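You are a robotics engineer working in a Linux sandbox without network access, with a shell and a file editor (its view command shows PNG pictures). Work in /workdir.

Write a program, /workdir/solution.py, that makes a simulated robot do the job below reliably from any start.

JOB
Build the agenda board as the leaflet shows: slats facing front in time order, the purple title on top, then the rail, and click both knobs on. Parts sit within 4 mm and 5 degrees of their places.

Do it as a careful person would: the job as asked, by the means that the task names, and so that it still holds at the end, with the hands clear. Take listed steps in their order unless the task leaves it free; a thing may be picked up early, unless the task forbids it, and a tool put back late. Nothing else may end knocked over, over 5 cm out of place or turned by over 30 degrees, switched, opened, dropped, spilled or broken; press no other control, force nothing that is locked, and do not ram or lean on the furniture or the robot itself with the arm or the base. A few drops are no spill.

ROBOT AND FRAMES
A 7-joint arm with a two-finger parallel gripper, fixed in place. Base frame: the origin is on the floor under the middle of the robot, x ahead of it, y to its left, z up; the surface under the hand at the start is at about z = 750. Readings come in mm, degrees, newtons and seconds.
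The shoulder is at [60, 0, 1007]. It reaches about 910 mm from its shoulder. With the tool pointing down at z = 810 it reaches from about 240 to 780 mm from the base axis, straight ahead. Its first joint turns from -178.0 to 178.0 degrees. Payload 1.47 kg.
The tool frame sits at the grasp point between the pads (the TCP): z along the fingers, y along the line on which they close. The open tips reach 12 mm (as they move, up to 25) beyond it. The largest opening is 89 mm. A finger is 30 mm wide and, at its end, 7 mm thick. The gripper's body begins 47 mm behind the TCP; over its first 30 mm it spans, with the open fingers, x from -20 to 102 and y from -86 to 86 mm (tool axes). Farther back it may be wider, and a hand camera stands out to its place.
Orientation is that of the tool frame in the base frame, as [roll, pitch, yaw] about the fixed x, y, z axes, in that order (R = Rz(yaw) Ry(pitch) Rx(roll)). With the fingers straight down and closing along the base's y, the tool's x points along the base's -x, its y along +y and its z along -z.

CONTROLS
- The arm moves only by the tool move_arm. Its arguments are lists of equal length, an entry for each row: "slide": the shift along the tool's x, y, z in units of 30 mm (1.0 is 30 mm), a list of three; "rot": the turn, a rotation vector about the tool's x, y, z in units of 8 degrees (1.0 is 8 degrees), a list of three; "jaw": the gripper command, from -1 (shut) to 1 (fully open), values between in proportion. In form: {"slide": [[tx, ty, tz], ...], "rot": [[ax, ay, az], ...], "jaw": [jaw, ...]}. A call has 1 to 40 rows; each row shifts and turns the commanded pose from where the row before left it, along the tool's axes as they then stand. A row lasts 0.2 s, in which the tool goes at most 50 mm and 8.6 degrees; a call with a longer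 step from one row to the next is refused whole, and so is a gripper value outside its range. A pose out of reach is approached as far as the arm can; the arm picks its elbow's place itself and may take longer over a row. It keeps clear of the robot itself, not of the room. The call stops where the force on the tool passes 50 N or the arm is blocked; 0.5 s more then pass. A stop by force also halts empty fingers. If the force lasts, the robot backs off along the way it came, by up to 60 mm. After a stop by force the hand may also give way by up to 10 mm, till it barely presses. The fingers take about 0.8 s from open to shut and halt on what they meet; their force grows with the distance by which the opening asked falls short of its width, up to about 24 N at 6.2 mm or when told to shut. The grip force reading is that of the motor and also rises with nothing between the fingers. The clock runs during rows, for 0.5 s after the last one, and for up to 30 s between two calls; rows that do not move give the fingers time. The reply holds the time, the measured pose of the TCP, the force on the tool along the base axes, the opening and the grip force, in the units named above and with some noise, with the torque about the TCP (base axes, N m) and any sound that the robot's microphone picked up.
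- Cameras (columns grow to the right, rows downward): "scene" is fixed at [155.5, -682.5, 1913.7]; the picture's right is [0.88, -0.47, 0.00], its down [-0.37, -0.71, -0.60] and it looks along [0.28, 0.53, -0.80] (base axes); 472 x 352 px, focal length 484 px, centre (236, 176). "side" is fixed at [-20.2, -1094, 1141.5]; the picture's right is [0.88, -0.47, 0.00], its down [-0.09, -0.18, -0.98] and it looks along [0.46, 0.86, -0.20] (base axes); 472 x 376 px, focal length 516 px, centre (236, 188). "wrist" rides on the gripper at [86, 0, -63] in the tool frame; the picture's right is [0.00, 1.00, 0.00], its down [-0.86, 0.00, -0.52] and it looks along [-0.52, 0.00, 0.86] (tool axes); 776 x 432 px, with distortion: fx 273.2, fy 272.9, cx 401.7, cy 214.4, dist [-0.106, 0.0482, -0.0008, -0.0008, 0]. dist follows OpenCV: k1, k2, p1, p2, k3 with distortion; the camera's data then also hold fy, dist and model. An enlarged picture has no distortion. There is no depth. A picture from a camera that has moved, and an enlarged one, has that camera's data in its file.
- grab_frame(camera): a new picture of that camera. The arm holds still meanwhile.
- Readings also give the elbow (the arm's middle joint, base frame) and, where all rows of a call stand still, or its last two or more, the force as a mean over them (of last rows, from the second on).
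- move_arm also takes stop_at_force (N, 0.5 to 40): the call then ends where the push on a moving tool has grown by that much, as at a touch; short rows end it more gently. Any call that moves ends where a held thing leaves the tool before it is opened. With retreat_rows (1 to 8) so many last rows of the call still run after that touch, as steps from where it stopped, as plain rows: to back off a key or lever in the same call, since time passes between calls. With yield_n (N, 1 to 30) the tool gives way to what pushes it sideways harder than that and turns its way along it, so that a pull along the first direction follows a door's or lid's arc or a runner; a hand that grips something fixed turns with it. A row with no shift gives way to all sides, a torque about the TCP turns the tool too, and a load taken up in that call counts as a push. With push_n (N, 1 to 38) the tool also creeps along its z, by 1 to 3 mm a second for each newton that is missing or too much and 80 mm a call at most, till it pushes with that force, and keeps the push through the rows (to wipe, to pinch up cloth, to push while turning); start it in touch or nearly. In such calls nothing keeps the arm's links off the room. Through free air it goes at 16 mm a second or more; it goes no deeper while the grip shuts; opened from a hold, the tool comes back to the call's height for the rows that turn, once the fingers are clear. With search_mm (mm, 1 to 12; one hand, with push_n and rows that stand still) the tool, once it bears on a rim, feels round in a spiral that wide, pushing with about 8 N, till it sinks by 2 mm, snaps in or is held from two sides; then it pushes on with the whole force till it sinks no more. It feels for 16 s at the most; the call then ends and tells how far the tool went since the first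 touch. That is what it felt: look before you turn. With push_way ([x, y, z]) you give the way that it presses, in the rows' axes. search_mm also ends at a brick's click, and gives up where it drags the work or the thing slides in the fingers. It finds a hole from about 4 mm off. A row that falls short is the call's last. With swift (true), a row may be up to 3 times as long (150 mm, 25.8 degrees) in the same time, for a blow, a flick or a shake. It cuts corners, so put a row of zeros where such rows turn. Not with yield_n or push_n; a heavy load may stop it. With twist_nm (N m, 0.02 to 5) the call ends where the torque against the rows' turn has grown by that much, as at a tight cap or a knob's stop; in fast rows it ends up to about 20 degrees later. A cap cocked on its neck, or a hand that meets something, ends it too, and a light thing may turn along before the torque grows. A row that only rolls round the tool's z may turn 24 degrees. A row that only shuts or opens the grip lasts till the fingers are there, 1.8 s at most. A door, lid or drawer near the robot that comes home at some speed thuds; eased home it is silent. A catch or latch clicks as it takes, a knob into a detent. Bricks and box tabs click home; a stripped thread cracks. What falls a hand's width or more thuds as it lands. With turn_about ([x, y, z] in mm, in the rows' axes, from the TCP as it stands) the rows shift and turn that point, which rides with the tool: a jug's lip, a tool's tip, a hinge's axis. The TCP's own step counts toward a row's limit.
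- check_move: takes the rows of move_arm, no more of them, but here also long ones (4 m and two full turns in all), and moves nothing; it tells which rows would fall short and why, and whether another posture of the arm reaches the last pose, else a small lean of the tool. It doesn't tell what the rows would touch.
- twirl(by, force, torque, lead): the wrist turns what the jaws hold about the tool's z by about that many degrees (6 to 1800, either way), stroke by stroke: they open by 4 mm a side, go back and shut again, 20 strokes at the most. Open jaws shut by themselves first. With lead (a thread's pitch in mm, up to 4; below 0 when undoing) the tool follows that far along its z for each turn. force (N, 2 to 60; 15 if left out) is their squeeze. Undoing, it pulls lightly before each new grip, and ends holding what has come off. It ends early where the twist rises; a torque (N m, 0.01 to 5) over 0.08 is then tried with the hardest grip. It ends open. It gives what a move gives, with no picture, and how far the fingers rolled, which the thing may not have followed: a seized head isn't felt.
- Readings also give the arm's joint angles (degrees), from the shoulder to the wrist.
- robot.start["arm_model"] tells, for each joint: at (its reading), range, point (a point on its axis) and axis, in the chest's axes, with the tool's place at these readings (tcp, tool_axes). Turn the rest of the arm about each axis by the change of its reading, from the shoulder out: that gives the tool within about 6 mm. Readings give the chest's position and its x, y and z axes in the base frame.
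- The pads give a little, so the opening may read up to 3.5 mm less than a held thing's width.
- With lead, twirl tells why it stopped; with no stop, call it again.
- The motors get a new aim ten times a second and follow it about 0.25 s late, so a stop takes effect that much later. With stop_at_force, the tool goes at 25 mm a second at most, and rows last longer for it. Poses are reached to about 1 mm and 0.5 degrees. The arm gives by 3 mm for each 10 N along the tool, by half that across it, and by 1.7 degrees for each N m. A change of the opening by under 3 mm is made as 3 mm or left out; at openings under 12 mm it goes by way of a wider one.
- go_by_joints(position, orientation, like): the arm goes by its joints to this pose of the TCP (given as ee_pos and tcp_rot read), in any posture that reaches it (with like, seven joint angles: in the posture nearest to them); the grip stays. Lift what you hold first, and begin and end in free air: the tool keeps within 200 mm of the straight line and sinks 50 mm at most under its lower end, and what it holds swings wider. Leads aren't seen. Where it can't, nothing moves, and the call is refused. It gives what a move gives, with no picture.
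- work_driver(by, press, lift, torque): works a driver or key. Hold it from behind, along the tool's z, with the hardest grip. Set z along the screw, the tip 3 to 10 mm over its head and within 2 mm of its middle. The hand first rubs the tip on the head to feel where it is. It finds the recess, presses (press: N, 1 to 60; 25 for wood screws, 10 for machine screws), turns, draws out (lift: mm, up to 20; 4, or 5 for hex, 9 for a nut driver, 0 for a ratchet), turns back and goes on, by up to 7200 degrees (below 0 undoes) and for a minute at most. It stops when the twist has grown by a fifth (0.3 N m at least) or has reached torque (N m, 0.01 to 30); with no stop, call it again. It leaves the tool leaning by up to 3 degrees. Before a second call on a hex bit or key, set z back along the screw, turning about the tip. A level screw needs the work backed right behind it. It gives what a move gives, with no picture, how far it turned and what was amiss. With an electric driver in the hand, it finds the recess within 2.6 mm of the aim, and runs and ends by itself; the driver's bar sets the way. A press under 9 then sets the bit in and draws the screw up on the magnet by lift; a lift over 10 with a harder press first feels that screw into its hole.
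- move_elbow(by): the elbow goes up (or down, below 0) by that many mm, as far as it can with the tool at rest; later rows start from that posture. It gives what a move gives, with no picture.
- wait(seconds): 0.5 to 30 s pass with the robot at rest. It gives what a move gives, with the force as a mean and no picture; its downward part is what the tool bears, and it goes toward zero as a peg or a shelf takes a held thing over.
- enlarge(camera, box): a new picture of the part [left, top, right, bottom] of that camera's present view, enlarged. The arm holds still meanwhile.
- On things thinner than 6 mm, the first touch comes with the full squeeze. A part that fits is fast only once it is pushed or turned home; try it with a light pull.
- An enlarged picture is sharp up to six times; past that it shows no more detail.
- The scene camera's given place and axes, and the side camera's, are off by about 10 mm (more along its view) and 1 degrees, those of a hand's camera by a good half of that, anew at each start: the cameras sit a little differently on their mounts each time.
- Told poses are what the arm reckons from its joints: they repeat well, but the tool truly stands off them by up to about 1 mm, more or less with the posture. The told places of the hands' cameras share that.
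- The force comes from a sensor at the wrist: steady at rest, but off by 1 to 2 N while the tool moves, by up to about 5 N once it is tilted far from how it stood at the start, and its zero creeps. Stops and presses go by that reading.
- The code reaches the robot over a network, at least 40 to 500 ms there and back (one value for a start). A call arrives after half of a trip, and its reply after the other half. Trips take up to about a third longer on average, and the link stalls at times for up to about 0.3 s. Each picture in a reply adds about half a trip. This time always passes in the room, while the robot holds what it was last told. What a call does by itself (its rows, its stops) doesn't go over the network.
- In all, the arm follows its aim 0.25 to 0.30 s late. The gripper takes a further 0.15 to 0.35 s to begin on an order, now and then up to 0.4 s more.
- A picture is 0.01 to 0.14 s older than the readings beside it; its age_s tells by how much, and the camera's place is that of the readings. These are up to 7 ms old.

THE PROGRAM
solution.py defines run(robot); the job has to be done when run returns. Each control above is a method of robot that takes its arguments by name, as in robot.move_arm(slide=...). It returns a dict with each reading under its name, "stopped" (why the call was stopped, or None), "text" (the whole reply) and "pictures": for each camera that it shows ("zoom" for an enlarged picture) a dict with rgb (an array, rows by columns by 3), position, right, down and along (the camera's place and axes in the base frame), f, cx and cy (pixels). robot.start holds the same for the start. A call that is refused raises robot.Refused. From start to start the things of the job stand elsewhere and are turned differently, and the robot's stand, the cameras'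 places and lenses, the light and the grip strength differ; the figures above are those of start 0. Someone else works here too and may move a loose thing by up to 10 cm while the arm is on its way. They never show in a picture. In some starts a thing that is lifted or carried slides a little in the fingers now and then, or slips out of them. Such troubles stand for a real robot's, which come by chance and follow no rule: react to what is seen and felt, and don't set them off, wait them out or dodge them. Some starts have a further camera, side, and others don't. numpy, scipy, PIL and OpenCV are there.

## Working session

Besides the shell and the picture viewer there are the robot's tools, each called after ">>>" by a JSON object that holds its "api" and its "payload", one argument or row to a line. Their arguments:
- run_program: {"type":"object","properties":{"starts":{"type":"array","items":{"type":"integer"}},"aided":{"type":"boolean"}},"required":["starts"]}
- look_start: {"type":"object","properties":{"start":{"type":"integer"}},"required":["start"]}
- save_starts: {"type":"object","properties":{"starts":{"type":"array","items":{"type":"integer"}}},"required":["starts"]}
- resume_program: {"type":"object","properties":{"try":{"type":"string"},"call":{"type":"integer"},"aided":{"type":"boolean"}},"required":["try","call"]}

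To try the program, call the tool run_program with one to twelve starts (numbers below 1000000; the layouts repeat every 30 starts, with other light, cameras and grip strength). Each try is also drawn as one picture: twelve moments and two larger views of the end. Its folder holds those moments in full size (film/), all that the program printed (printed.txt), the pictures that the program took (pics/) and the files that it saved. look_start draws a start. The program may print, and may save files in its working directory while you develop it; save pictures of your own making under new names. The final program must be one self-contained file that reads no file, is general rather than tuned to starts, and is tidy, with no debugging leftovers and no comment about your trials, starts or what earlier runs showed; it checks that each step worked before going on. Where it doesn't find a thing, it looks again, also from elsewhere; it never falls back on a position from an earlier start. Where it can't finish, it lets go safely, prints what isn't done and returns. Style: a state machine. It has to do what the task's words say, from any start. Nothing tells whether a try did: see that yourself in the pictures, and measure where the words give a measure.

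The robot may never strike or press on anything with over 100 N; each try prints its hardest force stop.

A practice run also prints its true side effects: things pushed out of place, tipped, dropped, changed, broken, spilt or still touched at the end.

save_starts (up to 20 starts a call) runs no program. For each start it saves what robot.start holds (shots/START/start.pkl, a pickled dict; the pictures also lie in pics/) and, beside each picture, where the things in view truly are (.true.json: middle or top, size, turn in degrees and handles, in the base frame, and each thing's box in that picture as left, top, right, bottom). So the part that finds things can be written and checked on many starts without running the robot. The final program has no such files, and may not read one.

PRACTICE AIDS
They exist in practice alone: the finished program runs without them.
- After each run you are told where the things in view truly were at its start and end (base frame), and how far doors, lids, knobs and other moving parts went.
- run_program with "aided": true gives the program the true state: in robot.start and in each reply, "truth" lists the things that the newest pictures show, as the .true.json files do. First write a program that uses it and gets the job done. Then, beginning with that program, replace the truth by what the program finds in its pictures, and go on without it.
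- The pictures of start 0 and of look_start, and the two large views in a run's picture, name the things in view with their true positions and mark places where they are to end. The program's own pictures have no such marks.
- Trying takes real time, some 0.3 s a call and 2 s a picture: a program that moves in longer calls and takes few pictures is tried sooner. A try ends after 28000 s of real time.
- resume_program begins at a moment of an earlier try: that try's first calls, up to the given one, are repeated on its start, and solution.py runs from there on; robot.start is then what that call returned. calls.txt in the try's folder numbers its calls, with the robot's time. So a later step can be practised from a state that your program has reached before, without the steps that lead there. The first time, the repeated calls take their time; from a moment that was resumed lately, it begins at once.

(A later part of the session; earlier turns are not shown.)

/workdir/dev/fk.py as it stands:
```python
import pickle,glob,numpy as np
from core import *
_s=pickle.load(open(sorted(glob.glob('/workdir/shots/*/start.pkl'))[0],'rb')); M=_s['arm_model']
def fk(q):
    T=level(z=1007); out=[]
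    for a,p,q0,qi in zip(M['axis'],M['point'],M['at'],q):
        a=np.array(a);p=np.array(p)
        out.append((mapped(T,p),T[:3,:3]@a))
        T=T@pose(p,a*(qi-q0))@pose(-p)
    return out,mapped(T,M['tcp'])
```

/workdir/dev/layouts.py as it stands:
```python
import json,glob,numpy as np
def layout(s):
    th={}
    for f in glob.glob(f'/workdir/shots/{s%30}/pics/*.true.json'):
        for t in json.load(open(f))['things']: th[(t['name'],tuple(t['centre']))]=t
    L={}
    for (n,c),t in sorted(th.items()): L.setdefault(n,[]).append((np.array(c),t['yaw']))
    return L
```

```bash
cd /workdir/runs; grep -v '?? text' 024_start3/log.txt | grep -n -A8 -m1 -B14 'fell short' | cut -c1-260;  for r in 3 6; do grep -v '?? text' 024_start$r/log.txt | grep -B9 'did not get' | cut -c1-250; done
```

```text
1130-   #255 795.9 move5 4 [373.3, -61.0, 823.5] [-149.3, -59.5, 35.2] F[0.8, 0.2, 0.1] w24.8 j[-78, 15, 32, 145, 52, 70, -138] e[112, -110, 1279]  
1131-     truth black knob (379.0, -43.0, 808.0) 154.0 98
1132-   #256 798.7 move11 5 [373.1, -61.4, 778.5] [-149.4, -59.5, 35.3] F[0.3, -0.5, 1.3] w24.8 j[-76, 25, 30, 143, 51, 62, -142] e[125, -152, 1254]  stopped in row 11: the force on the tool changed by as much as was ask
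1133-     truth black knob (378.0, -43.0, 763.0) 154.0 97
1134-   #257 800.0 move1  [373.0, -60.5, 779.0] [-149.2, -59.6, 35.3] F[0.2, 1.5, 2.4] w38.4 j[-76, 25, 30, 144, 51, 63, -142] e[125, -152, 1254]  
1135-     truth black knob (378.0, -43.0, 762.0) 153.0 95
1136-   #258 801.0 move2  [373.0, -61.4, 813.3] [-149.5, -59.4, 35.4] F[0.7, 0.1, -0.3] w38.4 j[-77, 17, 31, 145, 52, 68, -139] e[115, -119, 1274]  
1137-== FIND knob call 258 real 1007
1138-   #259 802.7 move1  [373.1, -61.6, 813.5] [-149.5, -59.5, 35.4] F[0.7, 0.2, -0.3] w88.7 j[-77, 17, 31, 145, 52, 68, -139] e[115, -119, 1274]  
1139-  route [array([ 156.,   55., 1034.])] 0.0s
1140-   #260 806.8 move13  [184.9, 61.0, 1029.5] [-179.8, -35.6, 29.9] F[0.7, 0.3, -0.5] w88.7 j[-20, -116, -5, 168, 22, 102, -39] e[-211, 93, 925]  
1141-   #261 807.7 move0  [184.7, 61.1, 1029.6] [-179.6, -35.4, 30.0] F[0.6, 0.2, -0.4] w88.7 j[-20, -116, -5, 168, 22, 102, -39] e[-211, 94, 927]  
1142-   #262 809.0 move3  [184.7, 61.1, 1029.5] [-179.6, -35.4, 30.0] F[0.7, 0.2, -0.5] w88.7 j[-20, -116, -5, 168, 22, 102, -39] e[-211, 94, 927]  
1143-   #263 809.8 move3  [184.0, 60.5, 1029.6] [-179.6, -35.4, 30.0] F[0.5, 0.2, -0.5] w88.7 j[-20, -116, -5, 168, 22, 102, -39] e[-211, 93, 927]  
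1144:!! TROUBLE FIND the arm fell short
1145-== RECOVER knob call 263 real 1012
1146-== FIND knob call 263 real 1012
1147-  route [array([ 156.,   55., 1034.])] 0.0s
1148-   #264 810.7 move1  [184.0, 60.5, 1029.5] [-179.6, -35.4, 30.0] F[0.6, 0.2, -0.5] w88.7 j[-20, -116, -5, 168, 22, 102, -39] e[-211, 93, 927]  
1149-   #265 811.6 move0  [184.0, 60.5, 1029.5] [-179.6, -35.4, 30.0] F[0.6, 0.2, -0.5] w88.7 j[-20, -116, -5, 168, 22, 102, -39] e[-211, 93, 927]  
1150-   #266 812.8 move3  [184.0, 60.5, 1029.5] [-179.6, -35.4, 30.0] F[0.6, 0.1, -0.6] w88.7 j[-20, -116, -5, 168, 22, 102, -39] e[-211, 93, 927]  
1151-   #267 813.7 move3  [184.0, 60.5, 1029.5] [-179.6, -35.4, 30.0] F[0.6, 0.2, -0.5] w88.7 j[-20, -116, -5, 168, 22, 102, -39] e[-211, 93, 927]  
1152-!! TROUBLE FIND the arm fell short
   #70 grab_frame  (432, 776, 3) f273.2
  grasp [-19.46   0.     7.87] r[ -0. -50. 180.] lean 0.0 direct False
== PICK knob call 70 real 319
   #71 222.4 move1  [528.2, -60.9, 1071.1] [179.9, 0.0, -7.4] F[-0.2, 0.0, 0.3] w38.8 j[-8, -1, 0, 101, 0, 80, 0] e[105, -6, 1301]  
  route [array([433.,  34., 821.])] 0.0s
   #72 224.6 move8  [432.6, 34.0, 820.2] [-180.0, 15.0, -6.1] F[-0.2, 0.2, 0.7] w38.8 j[-2, 6, 6, 134, 2, 54, 8] e[145, 3, 1292]  
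   #73 enlarge [333, 196, 463, 278] (436, 776, 3) f1437.1
  L143_KNOB sup 0.77 d [ 2.1   2.82 -1.39] r [ 0.03 -0.05  0.  ] at [410.09  38.54 769.58] r[179.94  34.97 173.74] 0.3s
   #74 228.2 move11 4 [429.9, 36.7, 777.2] [-180.0, 15.0, -6.1] F[-0.7, 0.1, 1.3] w38.8 j[-1, 12, 6, 136, 2, 47, 9] e[172, 2, 1283]  stopped in row 11: the force on the tool changed by as much as was ask
!! TROUBLE PICK the hand did not get to the knob
--
== PICK knob call 140 real 587
   #141 449.4 move1  [416.3, -245.1, 1071.4] [179.8, 0.0, -34.6] F[-0.2, 0.5, -0.2] w38.1 j[7, -12, -37, 109, -7, 80, 6] e[46, -33, 1302]  
  route [array([486., -58., 876.]), array([486., -58., 826.])] 0.0s
   #142 454.2 move21  [485.8, -56.8, 875.6] [-179.6, 34.9, 91.9] F[-1.0, -0.7, -0.2] w38.1 j[26, 4, -19, 133, -42, 56, -57] e[130, 15, 1296]  
   #143 455.3 move2  [486.0, -57.4, 826.1] [-179.7, 34.9, 91.7] F[-0.6, -0.1, 0.0] w38.1 j[25, 10, -19, 134, -44, 49, -52] e[160, 28, 1286]  
   #144 enlarge [333, 157, 462, 246] (436, 776, 3) f1324.1
  L321_KNOB sup 0.85 d [ 2.75 -2.28  0.81] r [ 0.  0. -0.] at [488.71 -83.79 761.68] r[ 0.03 82.   91.5 ] 0.5s
   #145 458.7 move10 4 [487.9, -54.3, 782.7] [-179.7, 34.9, 91.7] F[-0.7, -0.4, 0.1] w38.1 j[28, 18, -22, 134, -44, 43, -49] e[190, 47, 1271]  stopped in row 10: the force on the tool changed by as much as was ask
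     truth top rail (535.0, -62.0, 768.0) -115.0 0
!! TROUBLE PICK the hand did not get to the knob
  grasp [-15.97   0.    31.4 ] r[180. -47.   0.] lean 0.0 direct False
== PICK knob call 128 real 531
   #129 412.1 move1  [463.4, -423.3, 1071.2] [-179.8, 0.0, -46.4] F[0.8, 0.0, 0.3] w38.9 j[-30, 24, -23, 70, 10, 88, -5] e[192, -101, 1254]  
  route [array([ 511., -252.,  826.])] 0.0s
   #130 418.8 move29  [511.5, -252.0, 826.5] [179.9, 35.3, 147.0] F[1.0, -0.2, 0.8] w38.9 j[-36, 16, -2, 126, -120, -4, -64] e[167, -79, 1273]  
   #131 enlarge [342, 154, 471, 246] (436, 776, 3) f1278.9
  L278_KNOB sup 0.79 d [ 0.26 -0.53  1.11] r [0.   0.01 0.  ] at [ 535.6  -266.63  761.62] r[  0.02  82.01 147.22] 0.2s
   #132 422.2 move10 4 [511.4, -250.4, 783.6] [179.9, 35.2, 147.1] F[1.1, 0.2, 1.1] w38.9 j[-48, 23, 12, 124, -135, 3, -50] e[178, -112, 1257]  stopped in row 10: the force on the tool changed by as much as was ask
     truth black knob (526.0, -260.0, 762.0) -91.0 84
!! TROUBLE PICK the hand did not get to the knob
```

```bash
cd /workdir/runs; grep -v '?? text' 024_start6/log.txt | awk '/DROPPED 3/,/DROPPED 4/' | grep -E '^==|^!!|truth black|spot|grasp|sup 0\.(6[5-9]|[7-9])|move' | grep -v 'move[0-9]* *\[' | cut -c1-200 | head -70; grep -m3 'truth.*plinth' 024_start6/log.txt
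```

```text
== RECOVER knob call 187 real 805
== SURVEY knob call 189 real 806
  spot wood (768,-20,63) (775,-67,115) (796,19,42) (752,33,135) (405,382,94) 0.6s
  spot metal (578,-158,79) (598,-58,79) (554,-257,76) (523,427,97) (629,431,97) 2.4s
  spot black (460,-112,0) (676,-271,0) (664,-367,0) (919,-196,0) (538,14,0) 0.2s
  spot black (460,-112,0) (676,-271,0) (919,-196,0) (664,-367,0) (670,233,0) 0.0s
  spot blue (523,436,97) (534,356,97) (513,517,97) (813,328,74) (544,276,97) 1.6s
  spot teal (625,447,97) (615,527,97) (635,366,97) (818,324,77) (636,286,92) 1.5s
  spot green (456,419,97) (467,338,97) (453,512,89) (825,322,80) (477,258,97) 1.2s
  spot yellow (555,422,97) (566,342,97) (545,503,97) (589,264,106) (535,583,97) 1.3s
  spot orange (425,402,97) (435,322,97) (505,495,6) (528,322,9) (587,423,100) 2.1s
  spot red (590,439,97) (600,359,97) (579,519,97) (610,-355,175) (529,-347,175) 1.9s
  spot purple (492,423,97) (502,343,97) (481,503,97) (471,584,97) (513,263,97) 1.5s
== FIND knob call 194 real 828
  L544_KNOB sup 0.65 d [-2.    3.53  0.18] r [  0.     0.   -21.17] at [ 445.99 -103.82  761.08] r[  0.    82.   -21.17] 0.6s
  L545_KNOB sup 0.70 d [-0.98  2.13 -3.5 ] r [ 0.   -0.    0.32] at [ 445.83 -101.54  757.57] r[  0.    82.   -20.85] 0.3s
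  L560_KNOB sup 0.65 d [-3.8   1.42  0.17] r [-0.   -0.   18.76] at [ 446.   -103.8   761.07] r[ -0.    82.   -21.24] 0.7s
  L561_KNOB sup 0.70 d [-0.98  2.13 -3.49] r [ 0.   -0.    0.39] at [ 445.83 -101.54  757.57] r[ -0.    82.   -20.85] 0.4s
== PLAN knob call 203 real 900
  grasp [-15.36   0.    15.16] r[180. -87.   0.] lean 0.0 direct False
== PICK knob call 204 real 912
  L580_KNOB sup 0.83 d [ 0.31 -2.24  1.42] r [ 0.03 -0.03  0.  ] at [ 445.32 -103.74  758.99] r[  0.21  81.97 -20.65] 0.2s
   #208 730.1 move10 4 [456.7, -107.7, 775.8] [179.9, -4.8, -21.0] F[1.1, 0.1, 0.9] w38.4 j[5, 9, -19, 146, 6, 21, 2] e[156, -9, 1289]  
     truth black knob (458.0, -108.0, 763.0) 64.0 82
   #210 734.8 move10 12 [456.7, -107.9, 821.0] [179.9, -4.8, -21.0] F[0.9, 0.1, 0.9] w24.4 j[5, 1, -20, 145, -1, 30, 6] e[115, -13, 1299]  
     truth black knob (458.0, -108.0, 808.0) 64.0 82
== GAUGE knob call 210 real 923
     truth black knob (457.0, -108.0, 808.0) 64.0 82
  L581_KNOB sup 0.73 d [-1.76  0.57 -0.  ] r [-0.01 -0.   -0.04] at [ 443.35 -103.9   803.89] r[ -1.06  81.97 -21.95] 0.2s
  L582_KNOB sup 0.83 d [-0.    0.25 -2.49] r [-0.01 -0.   -0.01] at [ 445.12 -104.22  806.37] r[ -1.04  81.97 -21.96] 0.2s
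  L583_KNOB sup 0.69 d [-0.69  0.32 -0.  ] r [-0.01 -0.   -0.04] at [ 443.32 -103.89  803.92] r[ -1.    82.19 -21.9 ] 0.2s
== SET_DOWN knob call 211 real 924
     truth black knob (457.0, -38.0, 857.0) 64.0 82
     truth black knob (380.0, 203.0, 824.0) 144.0 82
== GAUGE knob call 213 real 931
  L584_KNOB sup 0.65 d [-1.81  0.05 -0.  ] r [0.01 0.   0.14] at [371.49 188.41 820.43] r[ 0.68 81.92 60.55] 0.2s
  L585_KNOB sup 0.86 d [-0.    0.13 13.86] r [ 0.   -0.    0.08] at [372.44 189.91 806.56] r[ 0.63 81.92 60.56] 0.2s
  L586_KNOB sup 0.65 d [-0.68  0.31 -0.  ] r [0.   0.   0.04] at [372.28 189.81 820.29] r[ 0.62 82.17 60.53] 0.1s
     truth black knob (380.0, 202.0, 838.0) 144.0 82
   #216 743.6 move4 4 [378.9, 201.4, 836.7] [-179.9, -4.8, 59.8] F[0.8, 0.0, 0.6] w24.4 j[38, -7, -7, 150, 3, 33, -31] e[75, 4, 1304]  
     truth black knob (380.0, 203.0, 823.0) 144.0 82
   #217 746.5 move11 5 [379.0, 201.6, 783.2] [-179.9, -4.8, 59.9] F[1.1, -0.2, 0.5] w24.4 j[38, 2, -6, 152, 7, 22, -34] e[113, 35, 1298]  
     truth black knob (380.0, 203.0, 770.0) 144.0 82
     truth black knob (397.0, 245.0, 762.0) 162.0 80
== FIND knob call 219 real 938
  L675_KNOB sup 0.73 d [-1.24 -3.8   0.02] r [0. 0. 0.] at [539.24  17.8  776.02] r[180.   0. 180.] 0.3s
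  L676_KNOB sup 0.66 d [0.28 0.05 0.01] r [0. 0. 0.] at [538.96  17.76 776.03] r[180.   0. 180.] 0.1s
  L678_KNOB sup 0.66 d [ 0.54  2.43 -0.02] r [-0.   -0.    3.38] at [524.83  23.45 760.87] r[  0.   82.  -17.6] 0.2s
  L680_KNOB sup 0.67 d [-2.16  0.04  0.03] r [-0.    0.    0.46] at [533.17   7.44 760.98] r[ 0.   82.   61.42] 0.2s
  L682_KNOB sup 0.67 d [-1.24  1.18 -0.02] r [-0.   -0.   -4.34] at [535.54   6.7  760.97] r[ 0.   82.   68.49] 0.1s
  L684_KNOB sup 0.68 d [1.58 2.04 0.03] r [-0.   -0.   -0.58] at [543.32   7.64 761.01] r[ 0.   82.   95.23] 0.1s
  L686_KNOB sup 0.70 d [ 2.51 -4.04 -0.  ] r [ 0.  -0.   3.1] at [553.36  11.37 760.75] r[  0.    82.   151.54] 0.3s
  L691_KNOB sup 0.73 d [-1.91  4.9   0.07] r [  0.     0.   -17.04] at [544.07  29.5  760.96] r[ -0.    82.   -97.04] 0.3s
  L692_KNOB sup 0.71 d [0.01 0.   0.02] r [-0.    0.   -0.29] at [544.14  29.48 760.98] r[ -0.    82.   -97.33] 0.2s
  L694_KNOB sup 0.70 d [-1.1   0.02 -0.06] r [0.   0.   0.21] at [524.59  24.15 760.8 ] r[ -0.    82.   -29.18] 0.2s
  L695_KNOB sup 0.80 d [1.91 2.95 0.07] r [-0.    0.   15.44] at [527.86  13.93 775.38] r[-180.     35.   -164.56] 0.2s
  L696_KNOB sup 0.83 d [ 2.5   2.24 -0.02] r [ 0.   -0.    1.79] at [525.11  15.51 775.36] r[-180.     35.   -162.77] 0.1s
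  L700_KNOB sup 0.75 d [ 2.86 -3.02  0.02] r [-0.   -0.    0.01] at [542.86  11.04 775.52] r[-180.     35.    -95.25] 0.2s
  L709_KNOB sup 0.75 d [-0.66  3.98 -0.06] r [-0.   -0.    6.76] at [534.51  24.95 775.25] r[180.    35.   106.76] 0.3s
  L710_KNOB sup 0.81 d [-0.04  0.04 -0.04] r [-0.    0.    0.44] at [534.41  24.96 775.22] r[-180.     35.    107.21] 0.2s
  L711_KNOB sup 0.75 d [3.75 3.72 0.02] r [ 0.    0.   -7.11] at [532.49  24.72 775.33] r[180.    35.   132.89] 0.3s
!! TROUBLE FIND the knob was not found
== RECOVER knob call 240 real 1090
== SURVEY knob call 240 real 1090
  spot wood (773,-19,83) (768,-64,94) (742,15,156) (796,19,42) (716,-50,10) 0.6s
  spot metal (578,-158,79) (554,-257,76) (598,-58,79) (523,430,97) (828,486,12) 2.1s
  spot black (397,242,0) (673,-274,0) (541,17,0) (673,233,0) (844,80,0) 0.3s
  spot black (397,242,0) (673,-274,0) (772,-580,0) (799,-523,0) (844,80,0) 0.0s
  spot blue (523,436,97) (534,356,97) (513,517,97) (544,276,97) (201,569,175) 1.5s
  spot teal (624,452,97) (635,372,97) (614,533,97) (636,289,92) (603,613,97) 1.3s
     truth agenda plinth (566.0, 149.0, 768.0) 59.0 0
```

```bash
cd /workdir/runs; grep -v '?? text' 024_start6/log.txt | awk '/DROPPED 3/,/DROPPED 4/' | grep -E '^==|^!!|spot black|truth black|at \[ *(3[7-9][0-9]|4[01][0-9])\.[0-9]* +2[2-6][0-9]\..*' | awk '!/sup/ || $3>0.55' | cut -c1-170 | tail -42
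```

```text
  L1404_KNOB sup 0.57 d [0.02 0.04 0.04] r [ 0.   -0.    0.45] at [401.33 255.5  760.22] r[   0.     82.   -109.73] 0.3s
  L1405_KNOB sup 0.57 d [-1.35  0.21 -0.63] r [  0.     0.   -29.55] at [401.28 255.5  760.27] r[   0.     82.   -109.55] 0.6s
  L1406_KNOB sup 0.57 d [-0.02  0.01 -0.05] r [-0.   -0.   -0.18] at [401.33 255.5  760.22] r[   0.     82.   -109.73] 0.4s
  L1419_KNOB sup 0.58 d [-1.27 -0.26 -2.01] r [ 0.    0.   18.09] at [402.19 247.71 773.3 ] r[180.    35.    38.09] 0.6s
  L1420_KNOB sup 0.59 d [ 0.05  0.01 -0.03] r [0.   0.   1.72] at [402.09 247.85 773.28] r[180.   35.   39.8] 0.3s
  L1421_KNOB sup 0.61 d [-1.04 -0.46 -0.4 ] r [  0.    -0.   -13.89] at [401.04 247.5  774.91] r[180.    35.    46.11] 0.6s
  L1422_KNOB sup 0.59 d [-0.01 -0.01  0.  ] r [ 0.   -0.   -0.24] at [401.05 247.48 774.91] r[180.    35.    45.86] 0.4s
  L1425_KNOB sup 0.59 d [ 0.46  0.74 -1.29] r [  0.     0.   -28.88] at [394.05 249.78 774.02] r[180.    35.   111.12] 0.6s
  L1426_KNOB sup 0.60 d [-0.08  0.03 -0.05] r [ 0.    0.   -0.49] at [394.02 249.8  773.97] r[180.    35.   110.63] 0.4s
  L1522_KNOB sup 0.58 d [ 0.79  0.03 -1.21] r [-0.   0.  -1.8] at [395.86 233.89 760.  ] r[ 0.   82.   81.38] 0.4s
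  L1529_KNOB sup 0.69 d [-1.38 -1.09 -0.39] r [ 0.   -0.    8.57] at [401.45 255.72 760.5 ] r[  -0.     82.   -111.43] 0.8s
  L1530_KNOB sup 0.69 d [-0.    0.   -0.01] r [-0.    0.    0.02] at [401.44 255.72 760.49] r[   0.     82.   -111.41] 0.5s
  L1531_KNOB sup 0.70 d [-1.76  0.05 -0.39] r [  0.     0.   -31.35] at [401.43 255.73 760.5 ] r[   0.     82.   -111.35] 0.8s
  L1532_KNOB sup 0.69 d [ 0. -0. -0.] r [-0.    0.   -0.06] at [401.44 255.72 760.49] r[   0.     82.   -111.41] 0.5s
  L1545_KNOB sup 0.61 d [-1.46  0.05 -1.72] r [ 0.    0.   17.09] at [402.5  247.89 773.6 ] r[180.    35.    37.09] 0.5s
  L1546_KNOB sup 0.60 d [0.08 0.06 0.  ] r [-0. -0.  2.] at [402.44 248.07 773.6 ] r[180.    35.    39.08] 0.3s
  L1547_KNOB sup 0.57 d [-0.73 -0.08  0.01] r [  0.    -0.   -12.48] at [401.36 247.8  775.32] r[180.    35.    47.52] 0.6s
  L1548_KNOB sup 0.60 d [-0.09 -0.03 -0.01] r [ 0.   -0.   -1.24] at [401.39 247.73 775.32] r[180.    35.    46.28] 0.5s
== PLAN knob call 335 real 1710
== PICK knob call 336 real 1721
  L1553_KNOB sup 0.80 d [-1.19 -0.24 -0.24] r [ 0.01 -0.05  0.  ] at [401.65 256.92 760.24] r[   0.08   81.95 -111.33] 0.3s
     truth black knob (397.0, 245.0, 762.0) 162.0 81
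     truth black knob (397.0, 245.0, 808.0) 162.0 81
== GAUGE knob call 342 real 1732
  L1554_KNOB sup 0.86 d [-2.02  0.32 -0.  ] r [-0.    0.   -0.01] at [401.84 259.01 805.54] r[  -0.15   81.95 -111.48] 0.2s
  L1555_KNOB sup 1.00 d [-0.    0.15 -0.7 ] r [ 0.    0.   -0.01] at [401.27 257.07 806.25] r[  -0.11   81.95 -111.44] 0.1s
  L1556_KNOB sup 0.80 d [-2.2   0.36 -0.  ] r [-0.    0.    0.01] at [401.92 258.97 805.37] r[  -0.05   81.89 -111.33] 0.2s
== SET_DOWN knob call 343 real 1733
     truth black knob (396.0, 175.0, 858.0) 162.0 81
     truth black knob (459.0, -120.0, 823.0) -172.0 1
== GAUGE knob call 345 real 1748
     truth black knob (460.0, -120.0, 808.0) -172.0 1
     truth black knob (460.0, -120.0, 763.0) -172.0 1
     truth black knob (460.0, -120.0, 763.0) -172.0 0
== FIND knob call 350 real 1755
== PLAN knob call 355 real 1783
== PICK knob call 356 real 1795
     truth black knob (459.0, -120.0, 807.0) -172.0 0
== GAUGE knob call 362 real 1804
     truth black knob (616.0, 9.0, 933.0) -162.0 24
     truth black knob (627.0, 69.0, 769.0) 75.0 146
     truth black knob (630.0, 74.0, 763.0) 93.0 180
```

```bash
cd /workdir/dev; cat ov.py raw.py rp.py | head -70; python raw.py 024_start6:1404:0 024_start6:1404:1 024_start6:1530:0 024_start6:1530:1
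```

```text
# overlays of all pictures of given locate records: ov.py run:Lnnn ...
from rp import *
import core,sys
ims=[]
for a in sys.argv[1:]:
    r,n=a.split(':'); f=glob.glob(f'/workdir/runs/{r}/L{int(n):03d}_*.pkl')[0]; d=pickle.load(open(f,'rb')); sh=getattr(core,d['shape'])
    for p in map(undump,d['pics']):
        im=overlay(p,sh,[(d['guess'],(0,0,255)),(d['at'],(0,255,0))],d['others'])
        cv2.putText(im,a+" %.2f"%d["sup"],(4,14),0,.5,(0,255,255)); ims.append(cv2.resize(im,(776,436)))
n=2 if len(ims)<=6 else 3
if n==3: ims=[cv2.resize(i,(517,290),interpolation=cv2.INTER_AREA) for i in ims]
while len(ims)%n: ims.append(ims[0]*0)
cv2.imwrite('../tmp/a.png',np.vstack([np.hstack(ims[i:i+n]) for i in range(0,len(ims),n)]))
# raw.py run:n[:k] ... : gamma-lifted pictures without and with overlay
from rp import *
import core,sys
ims=[]
for a in sys.argv[1:]:
    r,n,*k=a.split(':'); d=pickle.load(open(glob.glob(f'/workdir/runs/{r}/L{int(n):03d}_*.pkl')[0],'rb')); sh=getattr(core,d['shape'])
    p=undump(d['pics'][int(k[0]) if k else 0]); p.rgb=np.uint8(np.clip((p.rgb/np.percentile(p.rgb,98))**0.7,0,1)*255)
    ims.append(np.hstack([cv2.resize(i,(776,436)) for i in (p.rgb[:,:,::-1],overlay(p,sh,[(d['guess'],(0,0,255)),(d['at'],(0,255,0))],d['others']))]))
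cv2.imwrite('../tmp/a.png',np.vstack(ims))
from core import *
import pickle,glob,time
np.set_printoptions(precision=2,suppress=True,linewidth=200)
def undump(d,mount=None):
    p=Picture.__new__(Picture); p.__dict__.update(d); p.rgb=cv2.imdecode(d['rgb'],1)
    p.tones=cv2.GaussianBlur(np.log(p.rgb.astype(np.float32)+25),(0,0),0.8)
    if mount is not None: p.camera=p.told@mount
    return p
def load(run,n,mount=None):
    d=pickle.load(open(glob.glob(f'/workdir/runs/{run:03d}_*/L{n:03d}_*.pkl')[0],'rb')); d['pics']=[undump(p,mount) for p in d['pics']]; return d
def fmt(T): return f'{T[:3,3]} r{Rotation.from_matrix(T[:3,:3]).as_euler("xyz",degrees=True)}'
def overlay(pic, shape, frames, others=()):
    im = pic.rgb[:, :, ::-1].copy()
    for fr, col in frames:
        s = Sight(pic, shape, fr, others)
        for u, v in pic.project(mapped(inv(pic.camera) @ fr, s.points)) if len(s.points) else ():
            cv2.circle(im, (int(u * 16), int(v * 16)), 14, col, -1, cv2.LINE_AA, 4)
    return im
```

```bash
cd /workdir; cat src/b_vision.py
```

```text
# -------------------------------------------------------------------------------- vision

class Picture:
    """A wrist camera picture. `mount` corrects the told camera pose; `hand` masks the fingers."""

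    def __init__(self, data, mount, hand=()):
        self.rgb = np.ascontiguousarray(data["rgb"])
        self.told = np.eye(4)
        axes = np.column_stack([data["right"], data["down"], data["along"]])
        self.told[:3, :3] = Rotation.from_matrix(axes).as_matrix()
        self.told[:3, 3] = data["position"]
        self.camera = self.told @ mount
        self.focal = np.array([data["f"], data.get("fy", data["f"])])
        self.centre = np.array([data["cx"], data["cy"]]) - 0.5
        self.distortion = data.get("dist")
        self.size = np.array(self.rgb.shape[1::-1])
        self.hand = list(hand)
        self.tones = cv2.GaussianBlur(np.log(self.rgb.astype(np.float32) + 25), (0, 0), 0.8)

    def project(self, points):
        """Pixels of points in the camera's frame; what is out of view lands outside."""
        plane = np.clip(points[..., :2] / np.maximum(points[..., 2:], 1e-3), -3, 3)
        if self.distortion is not None:
            k1, k2, p1, p2 = self.distortion[:4]
            x, y = plane[..., 0], plane[..., 1]
            r2 = x * x + y * y
            gain = 1 + k1 * r2 + k2 * r2 * r2
            plane = np.stack([x * gain + 2 * p1 * x * y + p2 * (r2 + 2 * x * x),
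                              y * gain + 2 * p2 * x * y + p1 * (r2 + 2 * y * y)], axis=-1)
        return plane * self.focal + self.centre

    def inside(self, pixels, border=2.0):
        return ((pixels > border) & (pixels < self.size - 1 - border)).all(axis=-1)

    def covered(self, points, others=()):
        """Which base-frame points are behind the hand or behind other boxes."""
        return behind([*self.hand, *others], self.camera[:3, 3], points)

    def sample(self, image, points, others=()):
        """The image's values at a grid of base-frame points, and where these are in view."""
        pixels = self.project(mapped(inv(self.camera), points)).astype(np.float32)
        seen = self.inside(pixels)
        seen[seen] = ~self.covered(points[seen], others)
        return cv2.remap(image, pixels[..., 0], pixels[..., 1], cv2.INTER_LINEAR), seen


def face_grid(frame, xs, ys, zs):
    """A two-dimensional grid of points on a face; one of the three ranges is a single value."""
    grid = np.stack(np.meshgrid(xs, ys, zs, indexing="ij"), axis=-1).squeeze()
    return mapped(frame, grid)


class Sight:
    """The edges of one shape that one picture should show when the shape is near `frame`."""

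    def __init__(self, picture, shape, frame, others=()):
        self.picture = picture
        shown = shape.showing(mapped(inv(frame), picture.camera[:3, 3]))
        points = mapped(frame, shape.points[shown])
        pixels = picture.project(mapped(inv(picture.camera), points))
        shown[shown] = picture.inside(pixels, 4) & ~picture.covered(points, others)
        self.points, self.tangents = shape.points[shown], shape.tangents[shown]
        ways = np.abs(self.tangents).argmax(axis=1)
        self.weights = 1 / np.sqrt(np.bincount(ways, minlength=3)[ways] + 4)
        size = shape.high - shape.low
        self.lengthwise = size[ways] > 2 * np.median(size)

    def pixels(self, relative):
        """Where the samples fall, the edges' normals there, and the pixels per mm."""
        points = mapped(relative, self.points)
        pixels = self.picture.project(points)
        along = self.picture.project(points + 0.01 * self.tangents @ relative[:3, :3].T) - pixels
        along /= norm(along, axis=1, keepdims=True) + 1e-12
        return pixels, along[:, ::-1] * (1, -1), self.picture.focal[0] / np.median(points[:, 2])

    def edges(self, relative, reach):
        """The picture's best edge within `reach` mm of each sample, and whether there is one."""
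        pixels, normals, scale = self.pixels(relative)
        reach = np.clip(reach * scale, 2.5, 30)
        steps = np.arange(-reach - 1, reach + 1.01, 0.5)
        along = normals[:, ::-1] * (1, -1)
        grid = (pixels[:, None, None] + steps[:, None, None] * normals[:, None, None]
                + np.arange(-2, 3)[:, None] * along[:, None, None])
        profile = np.stack([map_coordinates(self.picture.tones[..., channel],
                                            [grid[..., 1], grid[..., 0]], order=1, mode="nearest")
                            for channel in range(3)], axis=-1).mean(axis=2)
        slope = norm(profile[:, 2:] - profile[:, :-2], axis=-1)
        before, peak, after, steps = slope[:, :-2], slope[:, 1:-1], slope[:, 2:], steps[2:-2]
        merit = ((peak >= before) & (peak >= after)) * np.sqrt(peak) * np.exp(-(steps / reach) ** 2)
        best = np.arange(len(merit)), merit.argmax(axis=1)
        bend = np.minimum(before[best] - 2 * peak[best] + after[best], -1e-9)
        offsets = steps[best[1]] + np.clip(0.25 * (before[best] - after[best]) / bend, -0.5, 0.5)
        clear = (merit[best] > 0) & (peak[best] > 0.025)
        return pixels + offsets[:, None] * normals, normals, clear, scale

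    def hits(self, relative):
        """Which samples lie on an edge of the picture."""
        found, normals, clear, scale = self.edges(relative, 1.2)
        misses = np.abs(((self.pixels(relative)[0] - found) * normals).sum(axis=1))
        return clear & (misses < max(1.2, 0.4 * scale))

    def contrast(self, relative, look):
        """How much the image `look` differs between the two sides of the edges."""
        if len(self.points) < 12:
            return 0.0
        pixels, normals, scale = self.pixels(relative)
        first, second = [map_coordinates(look, (pixels + side * scale * normals).T[::-1], order=1)
                         for side in (2, -2)]
        return np.abs(first - second).mean()

    def scores(self, relatives, step, tones):
        """How well each of many poses puts the samples on edges of `tones`, to `step` mm."""
        _, normals, scale = self.pixels(relatives[len(relatives) // 2])
        blur = max(1.0, 0.45 * step * scale)
        soft = cv2.GaussianBlur(tones, (0, 0), blur).reshape(*tones.shape[:2], -1)
        dy, dx = np.gradient(soft * blur, axis=(0, 1))
        tensor = np.stack([dx * dx, 2 * dx * dy, dy * dy], axis=-1).sum(axis=2)
        keep = np.linspace(0, len(normals) - 1, min(160, len(normals))).astype(int)
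        nx, ny = normals[keep].T
        across, lengthwise = np.c_[nx * nx, nx * ny, ny * ny], np.c_[ny * ny, -nx * ny, nx * nx]
        scores = []
        for batch in np.array_split(relatives, len(relatives) // 2000 + 1):
            points = self.points[keep] @ batch[:, :3, :3].transpose(0, 2, 1) + batch[:, None, :3, 3]
            pixels = self.picture.project(points)
            column, row = np.clip(np.rint(pixels), 0, self.picture.size - 1).astype(int).T
            local = tensor[row.T, column.T]
            strength = np.sqrt(np.maximum((local * (across - 2 * lengthwise)).sum(axis=-1), 0))
            scores.append(np.average(self.picture.inside(pixels) * strength / (strength + 0.04),
                                     axis=1, weights=self.weights[keep]))
        return np.concatenate(scores)


def support_of(sights, relatives):
    """From 0 to 1: how well the pictures confirm both the long edges and the ends."""
    if not sights:
        return 0.0
    hits = np.concatenate([sight.hits(relative) for sight, relative in zip(sights, relatives)])
    lengthwise = np.concatenate([sight.lengthwise for sight in sights])
    sides, ends = [hits[group].mean() if group.sum() > 4 else hits.mean()
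                   for group in (lengthwise, ~lengthwise)]
    return np.sqrt(sides * (0.1 + 0.9 * ends))


def refine(sights, relatives, sigma, start=None, reaches=(2.5, 1.5, 1.0, 0.6, 0.4)):
    """Robust least squares: the parameters for which `relatives(parameters)`, the poses of
    the sights' shapes in their cameras, fit the pictures. `sigma` is their prior spread."""
    sigma = np.maximum(sigma, 1e-6)
    values = np.zeros(len(sigma)) if start is None else np.array(start, float)
    free = np.flatnonzero(sigma > 1e-5)
    for reach in reaches:
        found = [sight.edges(relative, reach) for sight, relative in zip(sights, relatives(values))]

        def misses(trial):
            return np.concatenate([
                ((sight.picture.project(mapped(relative, sight.points)) - pixels) * normals)
                .sum(axis=1)[clear]
                for sight, relative, (pixels, normals, clear, _)
                in zip(sights, relatives(trial), found)])

        slack = np.concatenate([np.full(clear.sum(), max(0.6, 0.3 * reach * scale))
                                for _, _, clear, scale in found])
        now = misses(values)
        slopes = np.column_stack([(misses(values + 0.01 * np.eye(len(values))[k]) - now) / 0.01
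                                  for k in free])
        for _ in range(4):
            weights = 0.5 / (1 + (now / slack) ** 2) ** 2
            normal = slopes.T @ (slopes * weights[:, None]) + np.diag(sigma[free] ** -2)
            values[free] -= np.linalg.solve(
                normal, slopes.T @ (weights * now) + values[free] / sigma[free] ** 2)
            now = misses(values)
    return values


def likely_changes(sights, pivot, lever, span, tones, count):
    """Searches a grid of changes of pose for the best few that are far apart. Yields each with
    the grid's step; where the span is small, no change at all comes first."""
    squares = mapped(lever, sights[0].points) ** 2
    radii = np.sqrt(np.percentile(squares.sum(axis=1, keepdims=True) - squares, 80, axis=0))
    travel = np.array(span) * np.r_[1, 1, 1, np.radians(radii)]
    step = 1.2
    if travel.max() < 7:
        yield np.zeros(6), step
    while np.prod(2 * np.ceil(travel / step) + 1) > 16000:
        step *= 1.1
    changes = np.array(list(itertools.product(*[
        np.linspace(-reach, reach, 2 * int(np.ceil(way / step)) + 1)
        for reach, way in zip(span, travel)])))
    trials = np.tile(np.eye(4), (len(changes), 1, 1))
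    trials[:, :3, :3] = Rotation.from_rotvec(changes[:, 3:], degrees=True).as_matrix()
    trials[:, :3, 3] = changes[:, :3]
    scores = sum(sight.scores(inv(sight.picture.camera) @ pivot @ trials @ lever, step,
                              tones(sight.picture)) for sight in sights)
    for _ in range(count):
        if scores.max() >= 0:
            best = changes[scores.argmax()]
            scores[np.abs((changes - best) * travel / np.maximum(span, 1e-9)).max(axis=1) < 2.5 * step] = -1
            yield best, step


def locate(pictures, shape, guess, span, sigma, others=(), pivot=None, tones=None):
    """The shape's pose near `guess`, and the share of its edges that the pictures confirm.

    Both `span` (how far to search) and `sigma` (how freely to fit) give three shifts and three
    turns in the axes of `pivot`, by default the shape's own at its middle. `tones` may turn a
    picture into an image in which only this shape stands out."""
    if pivot is None:
        pivot = guess @ pose(shape.middle)
    lever = inv(pivot) @ guess

    def sights_at(frame):
        sights = [Sight(picture, shape, frame, others) for picture in pictures]
        return [sight for sight in sights if len(sight.points) >= 12]

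    def relatives(change):
        return [inv(sight.picture.camera) @ pivot @ nudge(change) @ lever for sight in sights]

    best, sights = (guess, 0.0), sights_at(guess)
    for values, step in sights and likely_changes(
            sights, pivot, lever, span, tones or (lambda picture: picture.tones), 1 if tones else 3):
        for reaches in ((1.5 * step, step, 1.0), (1.0, 0.6, 0.4)):
            sights = sights_at(pivot @ nudge(values) @ lever)
            if sights:
                values = refine(sights, relatives, sigma, values, reaches)
        support = support_of(sights, relatives(values))
        if support > best[1] + 0.03:
            best = pivot @ nudge(values) @ lever, support
        if support > 0.92:
            break
    return best


def calibrate(pictures, sightings, others):
    """From the plinth's poses as fitted in each picture: the correction of the camera's mount
    under which all pictures show one plinth, the pose of that, and its support."""
    plinth = mean_level(sightings)
    sigma = np.array([6, 6, 6, 1, 1, 1, 8, 8, 0.4, 0.01, 0.01, 3] + [0.25] * (3 * len(pictures)))

    def relatives(values):
        return [inv(picture.told @ nudge(values[:6])) @ pose(shift) @ plinth @ nudge(values[6:12])
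                for picture, shift in zip(pictures, values[12:].reshape(-1, 3))]

    def corners(poses):
        return np.ravel([picture.project(mapped(relative, PLINTH.corners))
                         for picture, relative in zip(pictures, poses)])

    seen = corners([inv(picture.camera) @ at for picture, at in zip(pictures, sightings)])
    values = least_squares(lambda trial: np.r_[corners(relatives(trial)) - seen, trial / sigma],
                           np.zeros(len(sigma)), loss="soft_l1", x_scale=sigma).x
    for reaches in ((4, 3, 2), (1.5, 1.0, 0.6, 0.6)):
        sights = [Sight(picture, PLINTH, picture.camera @ relative, others)
                  for picture, relative in zip(pictures, relatives(values))]
        values = refine(sights, relatives, sigma, values, reaches)
    return nudge(values[:6]), plinth @ nudge(values[6:12]), support_of(sights, relatives(values))


def print_contrast(picture, frame, half_length, half_depth, heights):
    """How strongly the front face of the thing at `frame` is lettered; 0 if it doesn't show."""
    if unit(mapped(inv(frame), picture.camera[:3, 3]) + (0, half_depth, 0))[1] > -0.12:
        return 0.0
    grid = face_grid(frame, np.arange(-half_length, half_length, 0.4), [-half_depth],
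                     np.arange(*heights, 0.4))
    tones, seen = picture.sample(picture.tones, grid)
    ripple = norm(tones - cv2.blur(tones, (1, 25)), axis=-1)
    return np.percentile(ripple[seen], 90) if seen.any() else 0.0


def lettering(pictures, at):
    """From 1 if the front of a slat at that pose shows print to -1 if it is blank; 0 if unseen."""
    contrast = max(print_contrast(picture, at, 70, SLAT.high[1], (6, 18)) for picture in pictures)
    return np.tanh((contrast - 0.08) / 0.02) if contrast else 0.0
```

View /workdir/tmp/a.png

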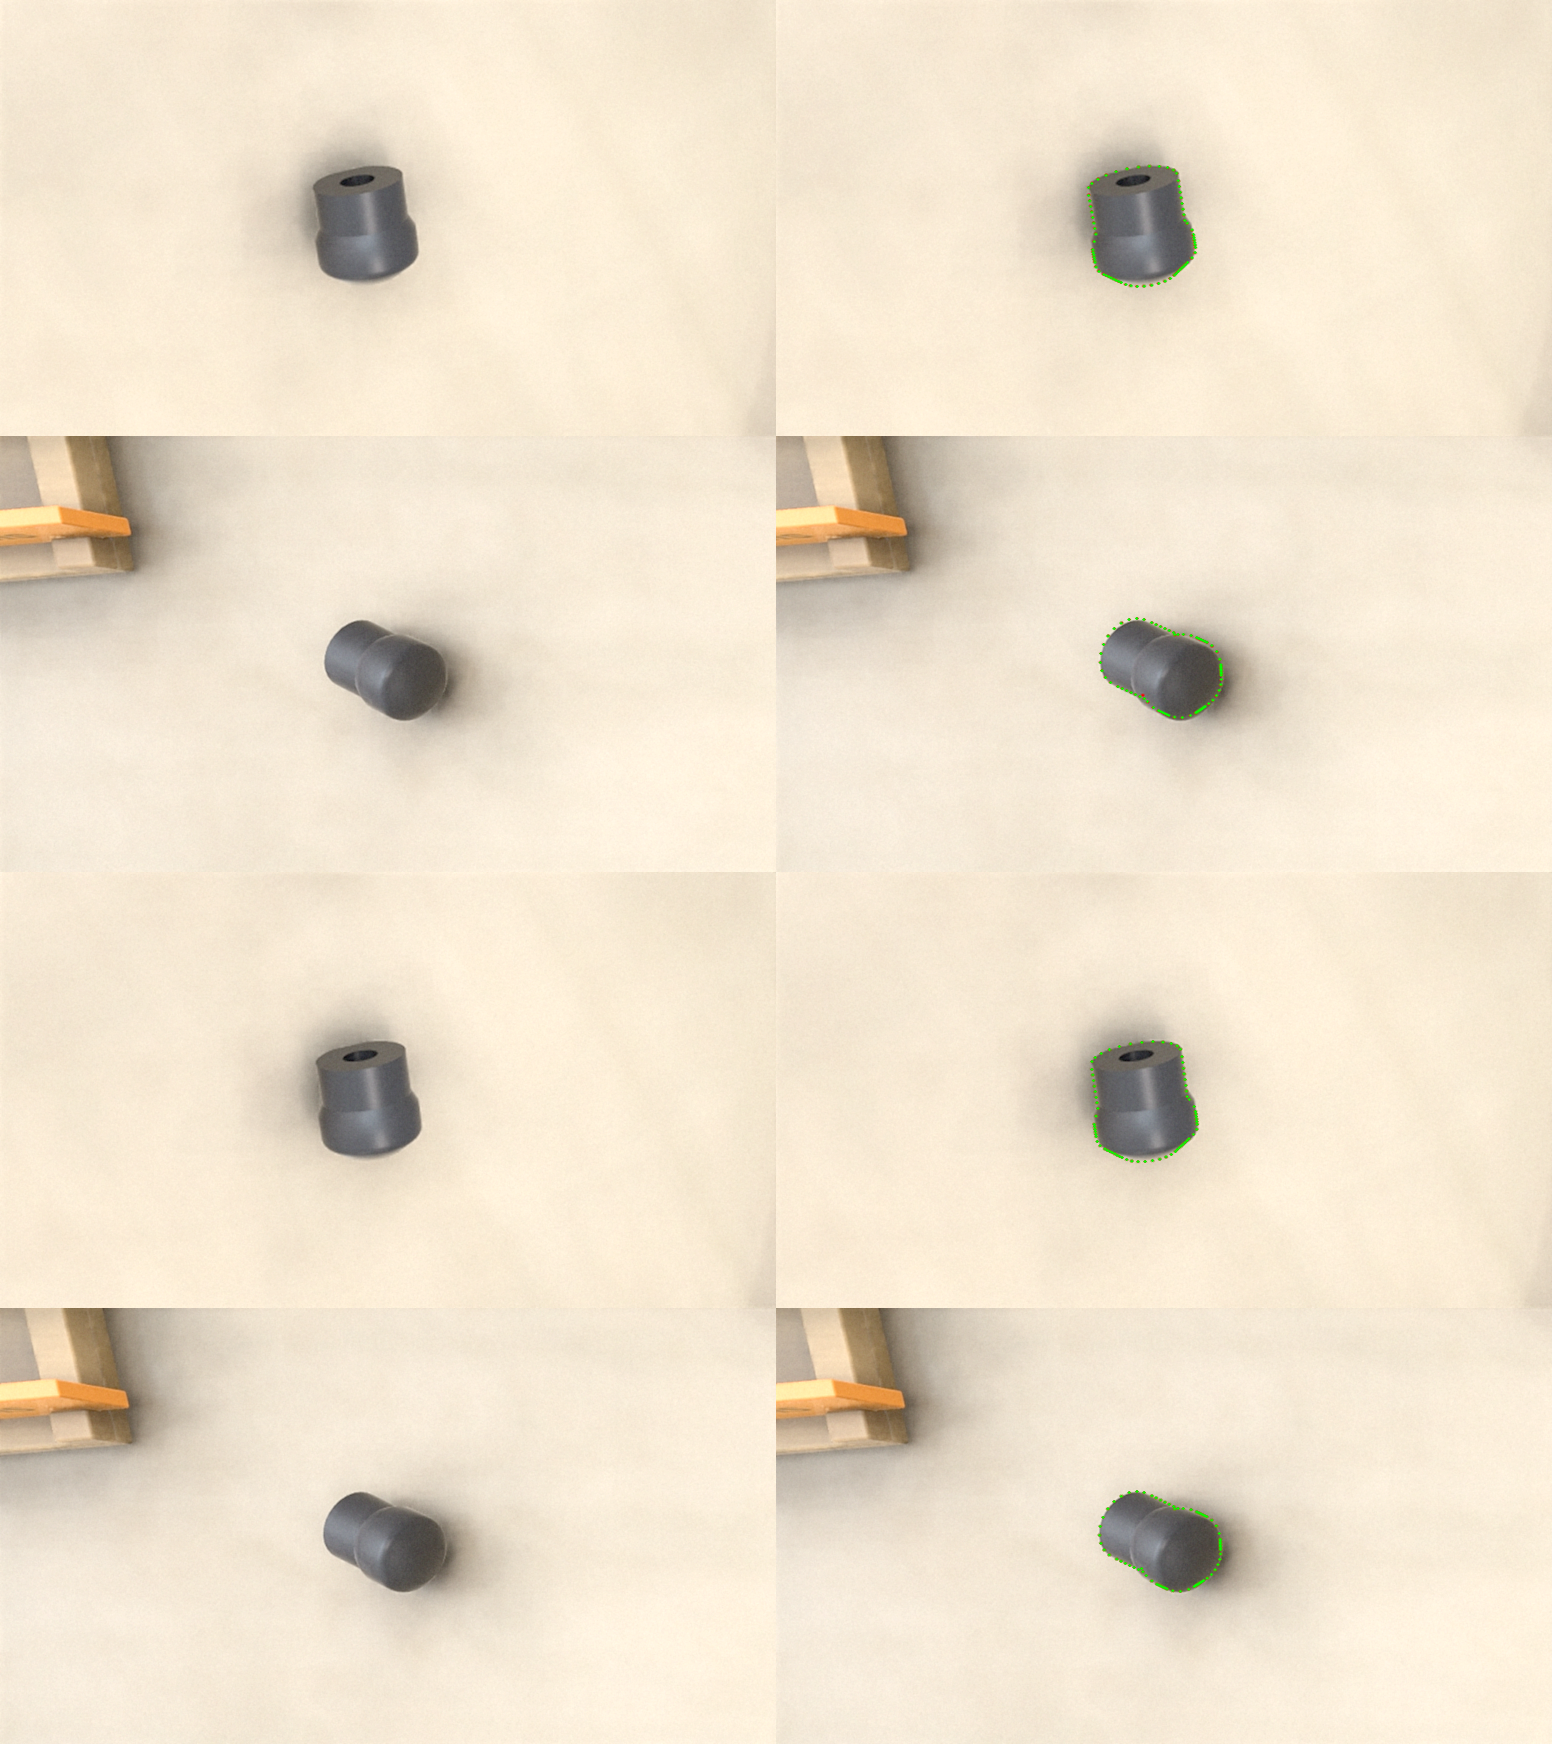

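```bash
cd /workdir/dev; cat t32.py | head -50; cat t11.py | head -70
```

```text
from fk import *
import re,sys
np.set_printoptions(precision=0,suppress=True,linewidth=200)
rows=[];drift=[]
for d in sorted(glob.glob('/workdir/runs/021*')+glob.glob('/workdir/runs/019*')):
    last=None
    for l in open(d+'/log.txt'):
        m=re.match(r'\s+#(\d+) \S+ move(\d+) \S* (\[.*?\]) (\[.*?\]).* j(\[.*?\]) e(\[.*?\])',l)
        if m:
            T=pose(eval(m[3])); T[:3,:3]=Rotation.from_euler('xyz',eval(m[4]),degrees=True).as_matrix()
            q=eval(m[5]); o,_=fk(q); w,ax=o[5]; W,E,off,f=posture(T); side=np.cross(off,T[:3,2])
            err=(w-90*ax)-(W+90*side); err2=(w-90*ax-100*o[4][1])-(W+90*side+100*f)
            e=np.array(eval(m[6]))-E; rows.append((norm(e),norm(err),-err[2],-err2[2],int(m[2])==0,q[2],stretch(T)))
rows=np.array(rows)
for a,b in ((0,10),(10,25),(25,40),(40,60),(60,90),(90,999)):
    r=rows[(rows[:,0]>=a)&(rows[:,0]<b)]; print(a,b,len(r),'err',np.percentile(r[:,1],(50,95,100)),'down',np.percentile(r[:,2],(50,95,100)),np.percentile(r[:,3],(50,95,100)))
r=rows[rows[:,4]>0]; print('after move_elbow',len(r),np.percentile(r[:,0],(50,75,90,100)))
# dry run of the state machine with a fake robot and true poses
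from core import *
import core, pickle, sys, time
from layouts import layout
np.set_printoptions(precision=0,suppress=True,linewidth=200)
class Fake:
    class Refused(Exception): pass
    def __init__(s,n):
        s.start=pickle.load(open(f'/workdir/shots/{n}/start.pkl','rb')); s.T=aimed(s.start['ee_pos'],180,0); s.w=89; s.worst=99; s.rows=0
        s.T[:3,:3]=Rotation.from_euler('xyz',s.start['tcp_rot'],degrees=True).as_matrix()
    def rep(s): return {'ee_pos':s.T[:3,3],'tcp_rot':Rotation.from_matrix(s.T[:3,:3]).as_euler('xyz',degrees=True),'width':s.w,'elbow':posture(s.T)[1],'joint angles':[0]*7,'stopped':None,'text':'','heard':'snap'}
    def move_arm(s,slide,rot,jaw,**k):
        for a,b in zip(slide,rot):
            assert norm(a)*30<=50 and norm(b)*8<=8.6
            s.T=s.T@pose(np.array(a)*30,np.array(b)*8); s.rows+=1
            sp=spare_reach(s.T[None])
            if sp<s.worst and s.b.state!='SURVEY': s.worst=sp; s.where=(s.b.state,s.b.step and s.b.step.name,s.T[:3,3].round(),round(float(stretch(s.T))))
            if s.b.state=='DRAG' and k.get('stop_at_force')==3 and s.T[2,3]<s.b.touch[2,3]: return {**s.rep(),'stopped':'force'}
        s.w=(jaw[-1]+1)/2*89
        if s.w<1 and s.b.move: s.w=s.b.move.grasp.width
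        return s.rep()
    def go_by_joints(s,position,orientation,like):
        s.T=pose(position); s.T[:3,:3]=Rotation.from_euler('xyz',orientation,degrees=True).as_matrix(); return s.rep()
class PV:
    def __init__(s,pts): s.pts=pts
    def clutter(s,near): return NOTHING
    def clearance(s,p):
        from scipy.spatial import cKDTree
        return cKDTree(s.pts).query(p[...,:2])[0]-5
class B(Builder):
    def survey(s):
        L=s.L; P=lambda n,z:[level(c[0],c[1],z,y) for c,y in L[n]]
        s.plinth=P('agenda plinth',750)[0]; s.plinth_seen=True; s.steps=leaflet_steps(s.plinth)
        s.leads={'post':P('grooved post',756),'rail':P('top rail',764),'knob':P('black knob',750),**{c:P(c+' slat',756) for c in SLAT_HUES}}
        pts=np.vstack([mapped(a,KINDS[n].shape.points) for n,v in s.leads.items() for a in v]+[mapped(s.plinth,PLINTH.points)]+[mapped(a,box_corners((-30,0,30),(-30,0,30),(0,))) for a in s.leads['post']])
        s.plan_view=PV(pts[:,:2]); s.table_edge=max(485,pts[:,1].max()+40)
        s.arm.close_picture=lambda *a:None; s.arm.unfold(NEUTRAL); return State.FIND
    def measure(s,p,g,*a): return g
    def examine(s,lead): s.look_at(s.kind.shape,lead,35,azimuth(lead[:3,3])+180); return lead
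    def measure_held(s,*a,**k): pass
    def align(s): return s.move.place
    def plan(s):
        r=super().plan(); m=s.move
        if m is None: return r
        g=m.grasp
        t=np.array([raised(g.tipped(m.source),h)@g.frame for h in (0,s.kind.lift)])
        if not m.direct or spare_reach(t)<6 or g.lean>4: s.notes.append(f"{s.step.name}{'' if m.direct else '*'}(t{np.degrees(np.arccos(-g.frame[2,2])):.0f} o{norm(g.frame[:2,3]):.0f} l{g.lean} sp{spare_reach(t):.0f})")
        return r
    def best_resting_place(s):
        t=time.time(); r=super().best_resting_place(); s.notes.append(f'@{r[:3,3]}z{r[2,2]:.0f} {time.time()-t:.1f}s'); return r
    def best_drag(s,at):
        t=time.time(); a,b=super().best_drag(at); s.touch=a
        s.notes.append(f'drag {b[:2,3]} t{np.degrees(np.arccos(-a[2,2])):.0f} {time.time()-t:.1f}s' if a is not None else 'nodrag'); return a,b
    def clutter_around(s,at): return NOTHING
    def measure_spread(s): pass
    def search(s,lead):
        for side in (1,-1): s.look_at(s.kind.shape,lead,50,bearing(side*s.kind.shape.centre(lead)[:3,1]))
        return lead
for st in State:
    if st is not State.DONE:
        def w(f,n):
            def g(s): s.state=n; return f(s)
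            return g
        setattr(B,st.name.lower(),w(getattr(B,st.name.lower()),st.name))
core.print=lambda *a:B.cur.notes.append('!'+a[0]) if 'built' not in a[0] else None
for n in () if __name__!='__main__' else map(int,sys.argv[1:]) if sys.argv[1:] else range(30):
    t=time.time(); r=Fake(n); b=B(r); r.b=b; b.L=layout(n); b.notes=[]; b.state=''; B.cur=b; b.run()
    print(n,f'{time.time()-t:.0f}s',*dict.fromkeys(b.notes),f'worst {r.worst:.0f} {r.where}' if r.worst<-2 else '',flush=True)
```

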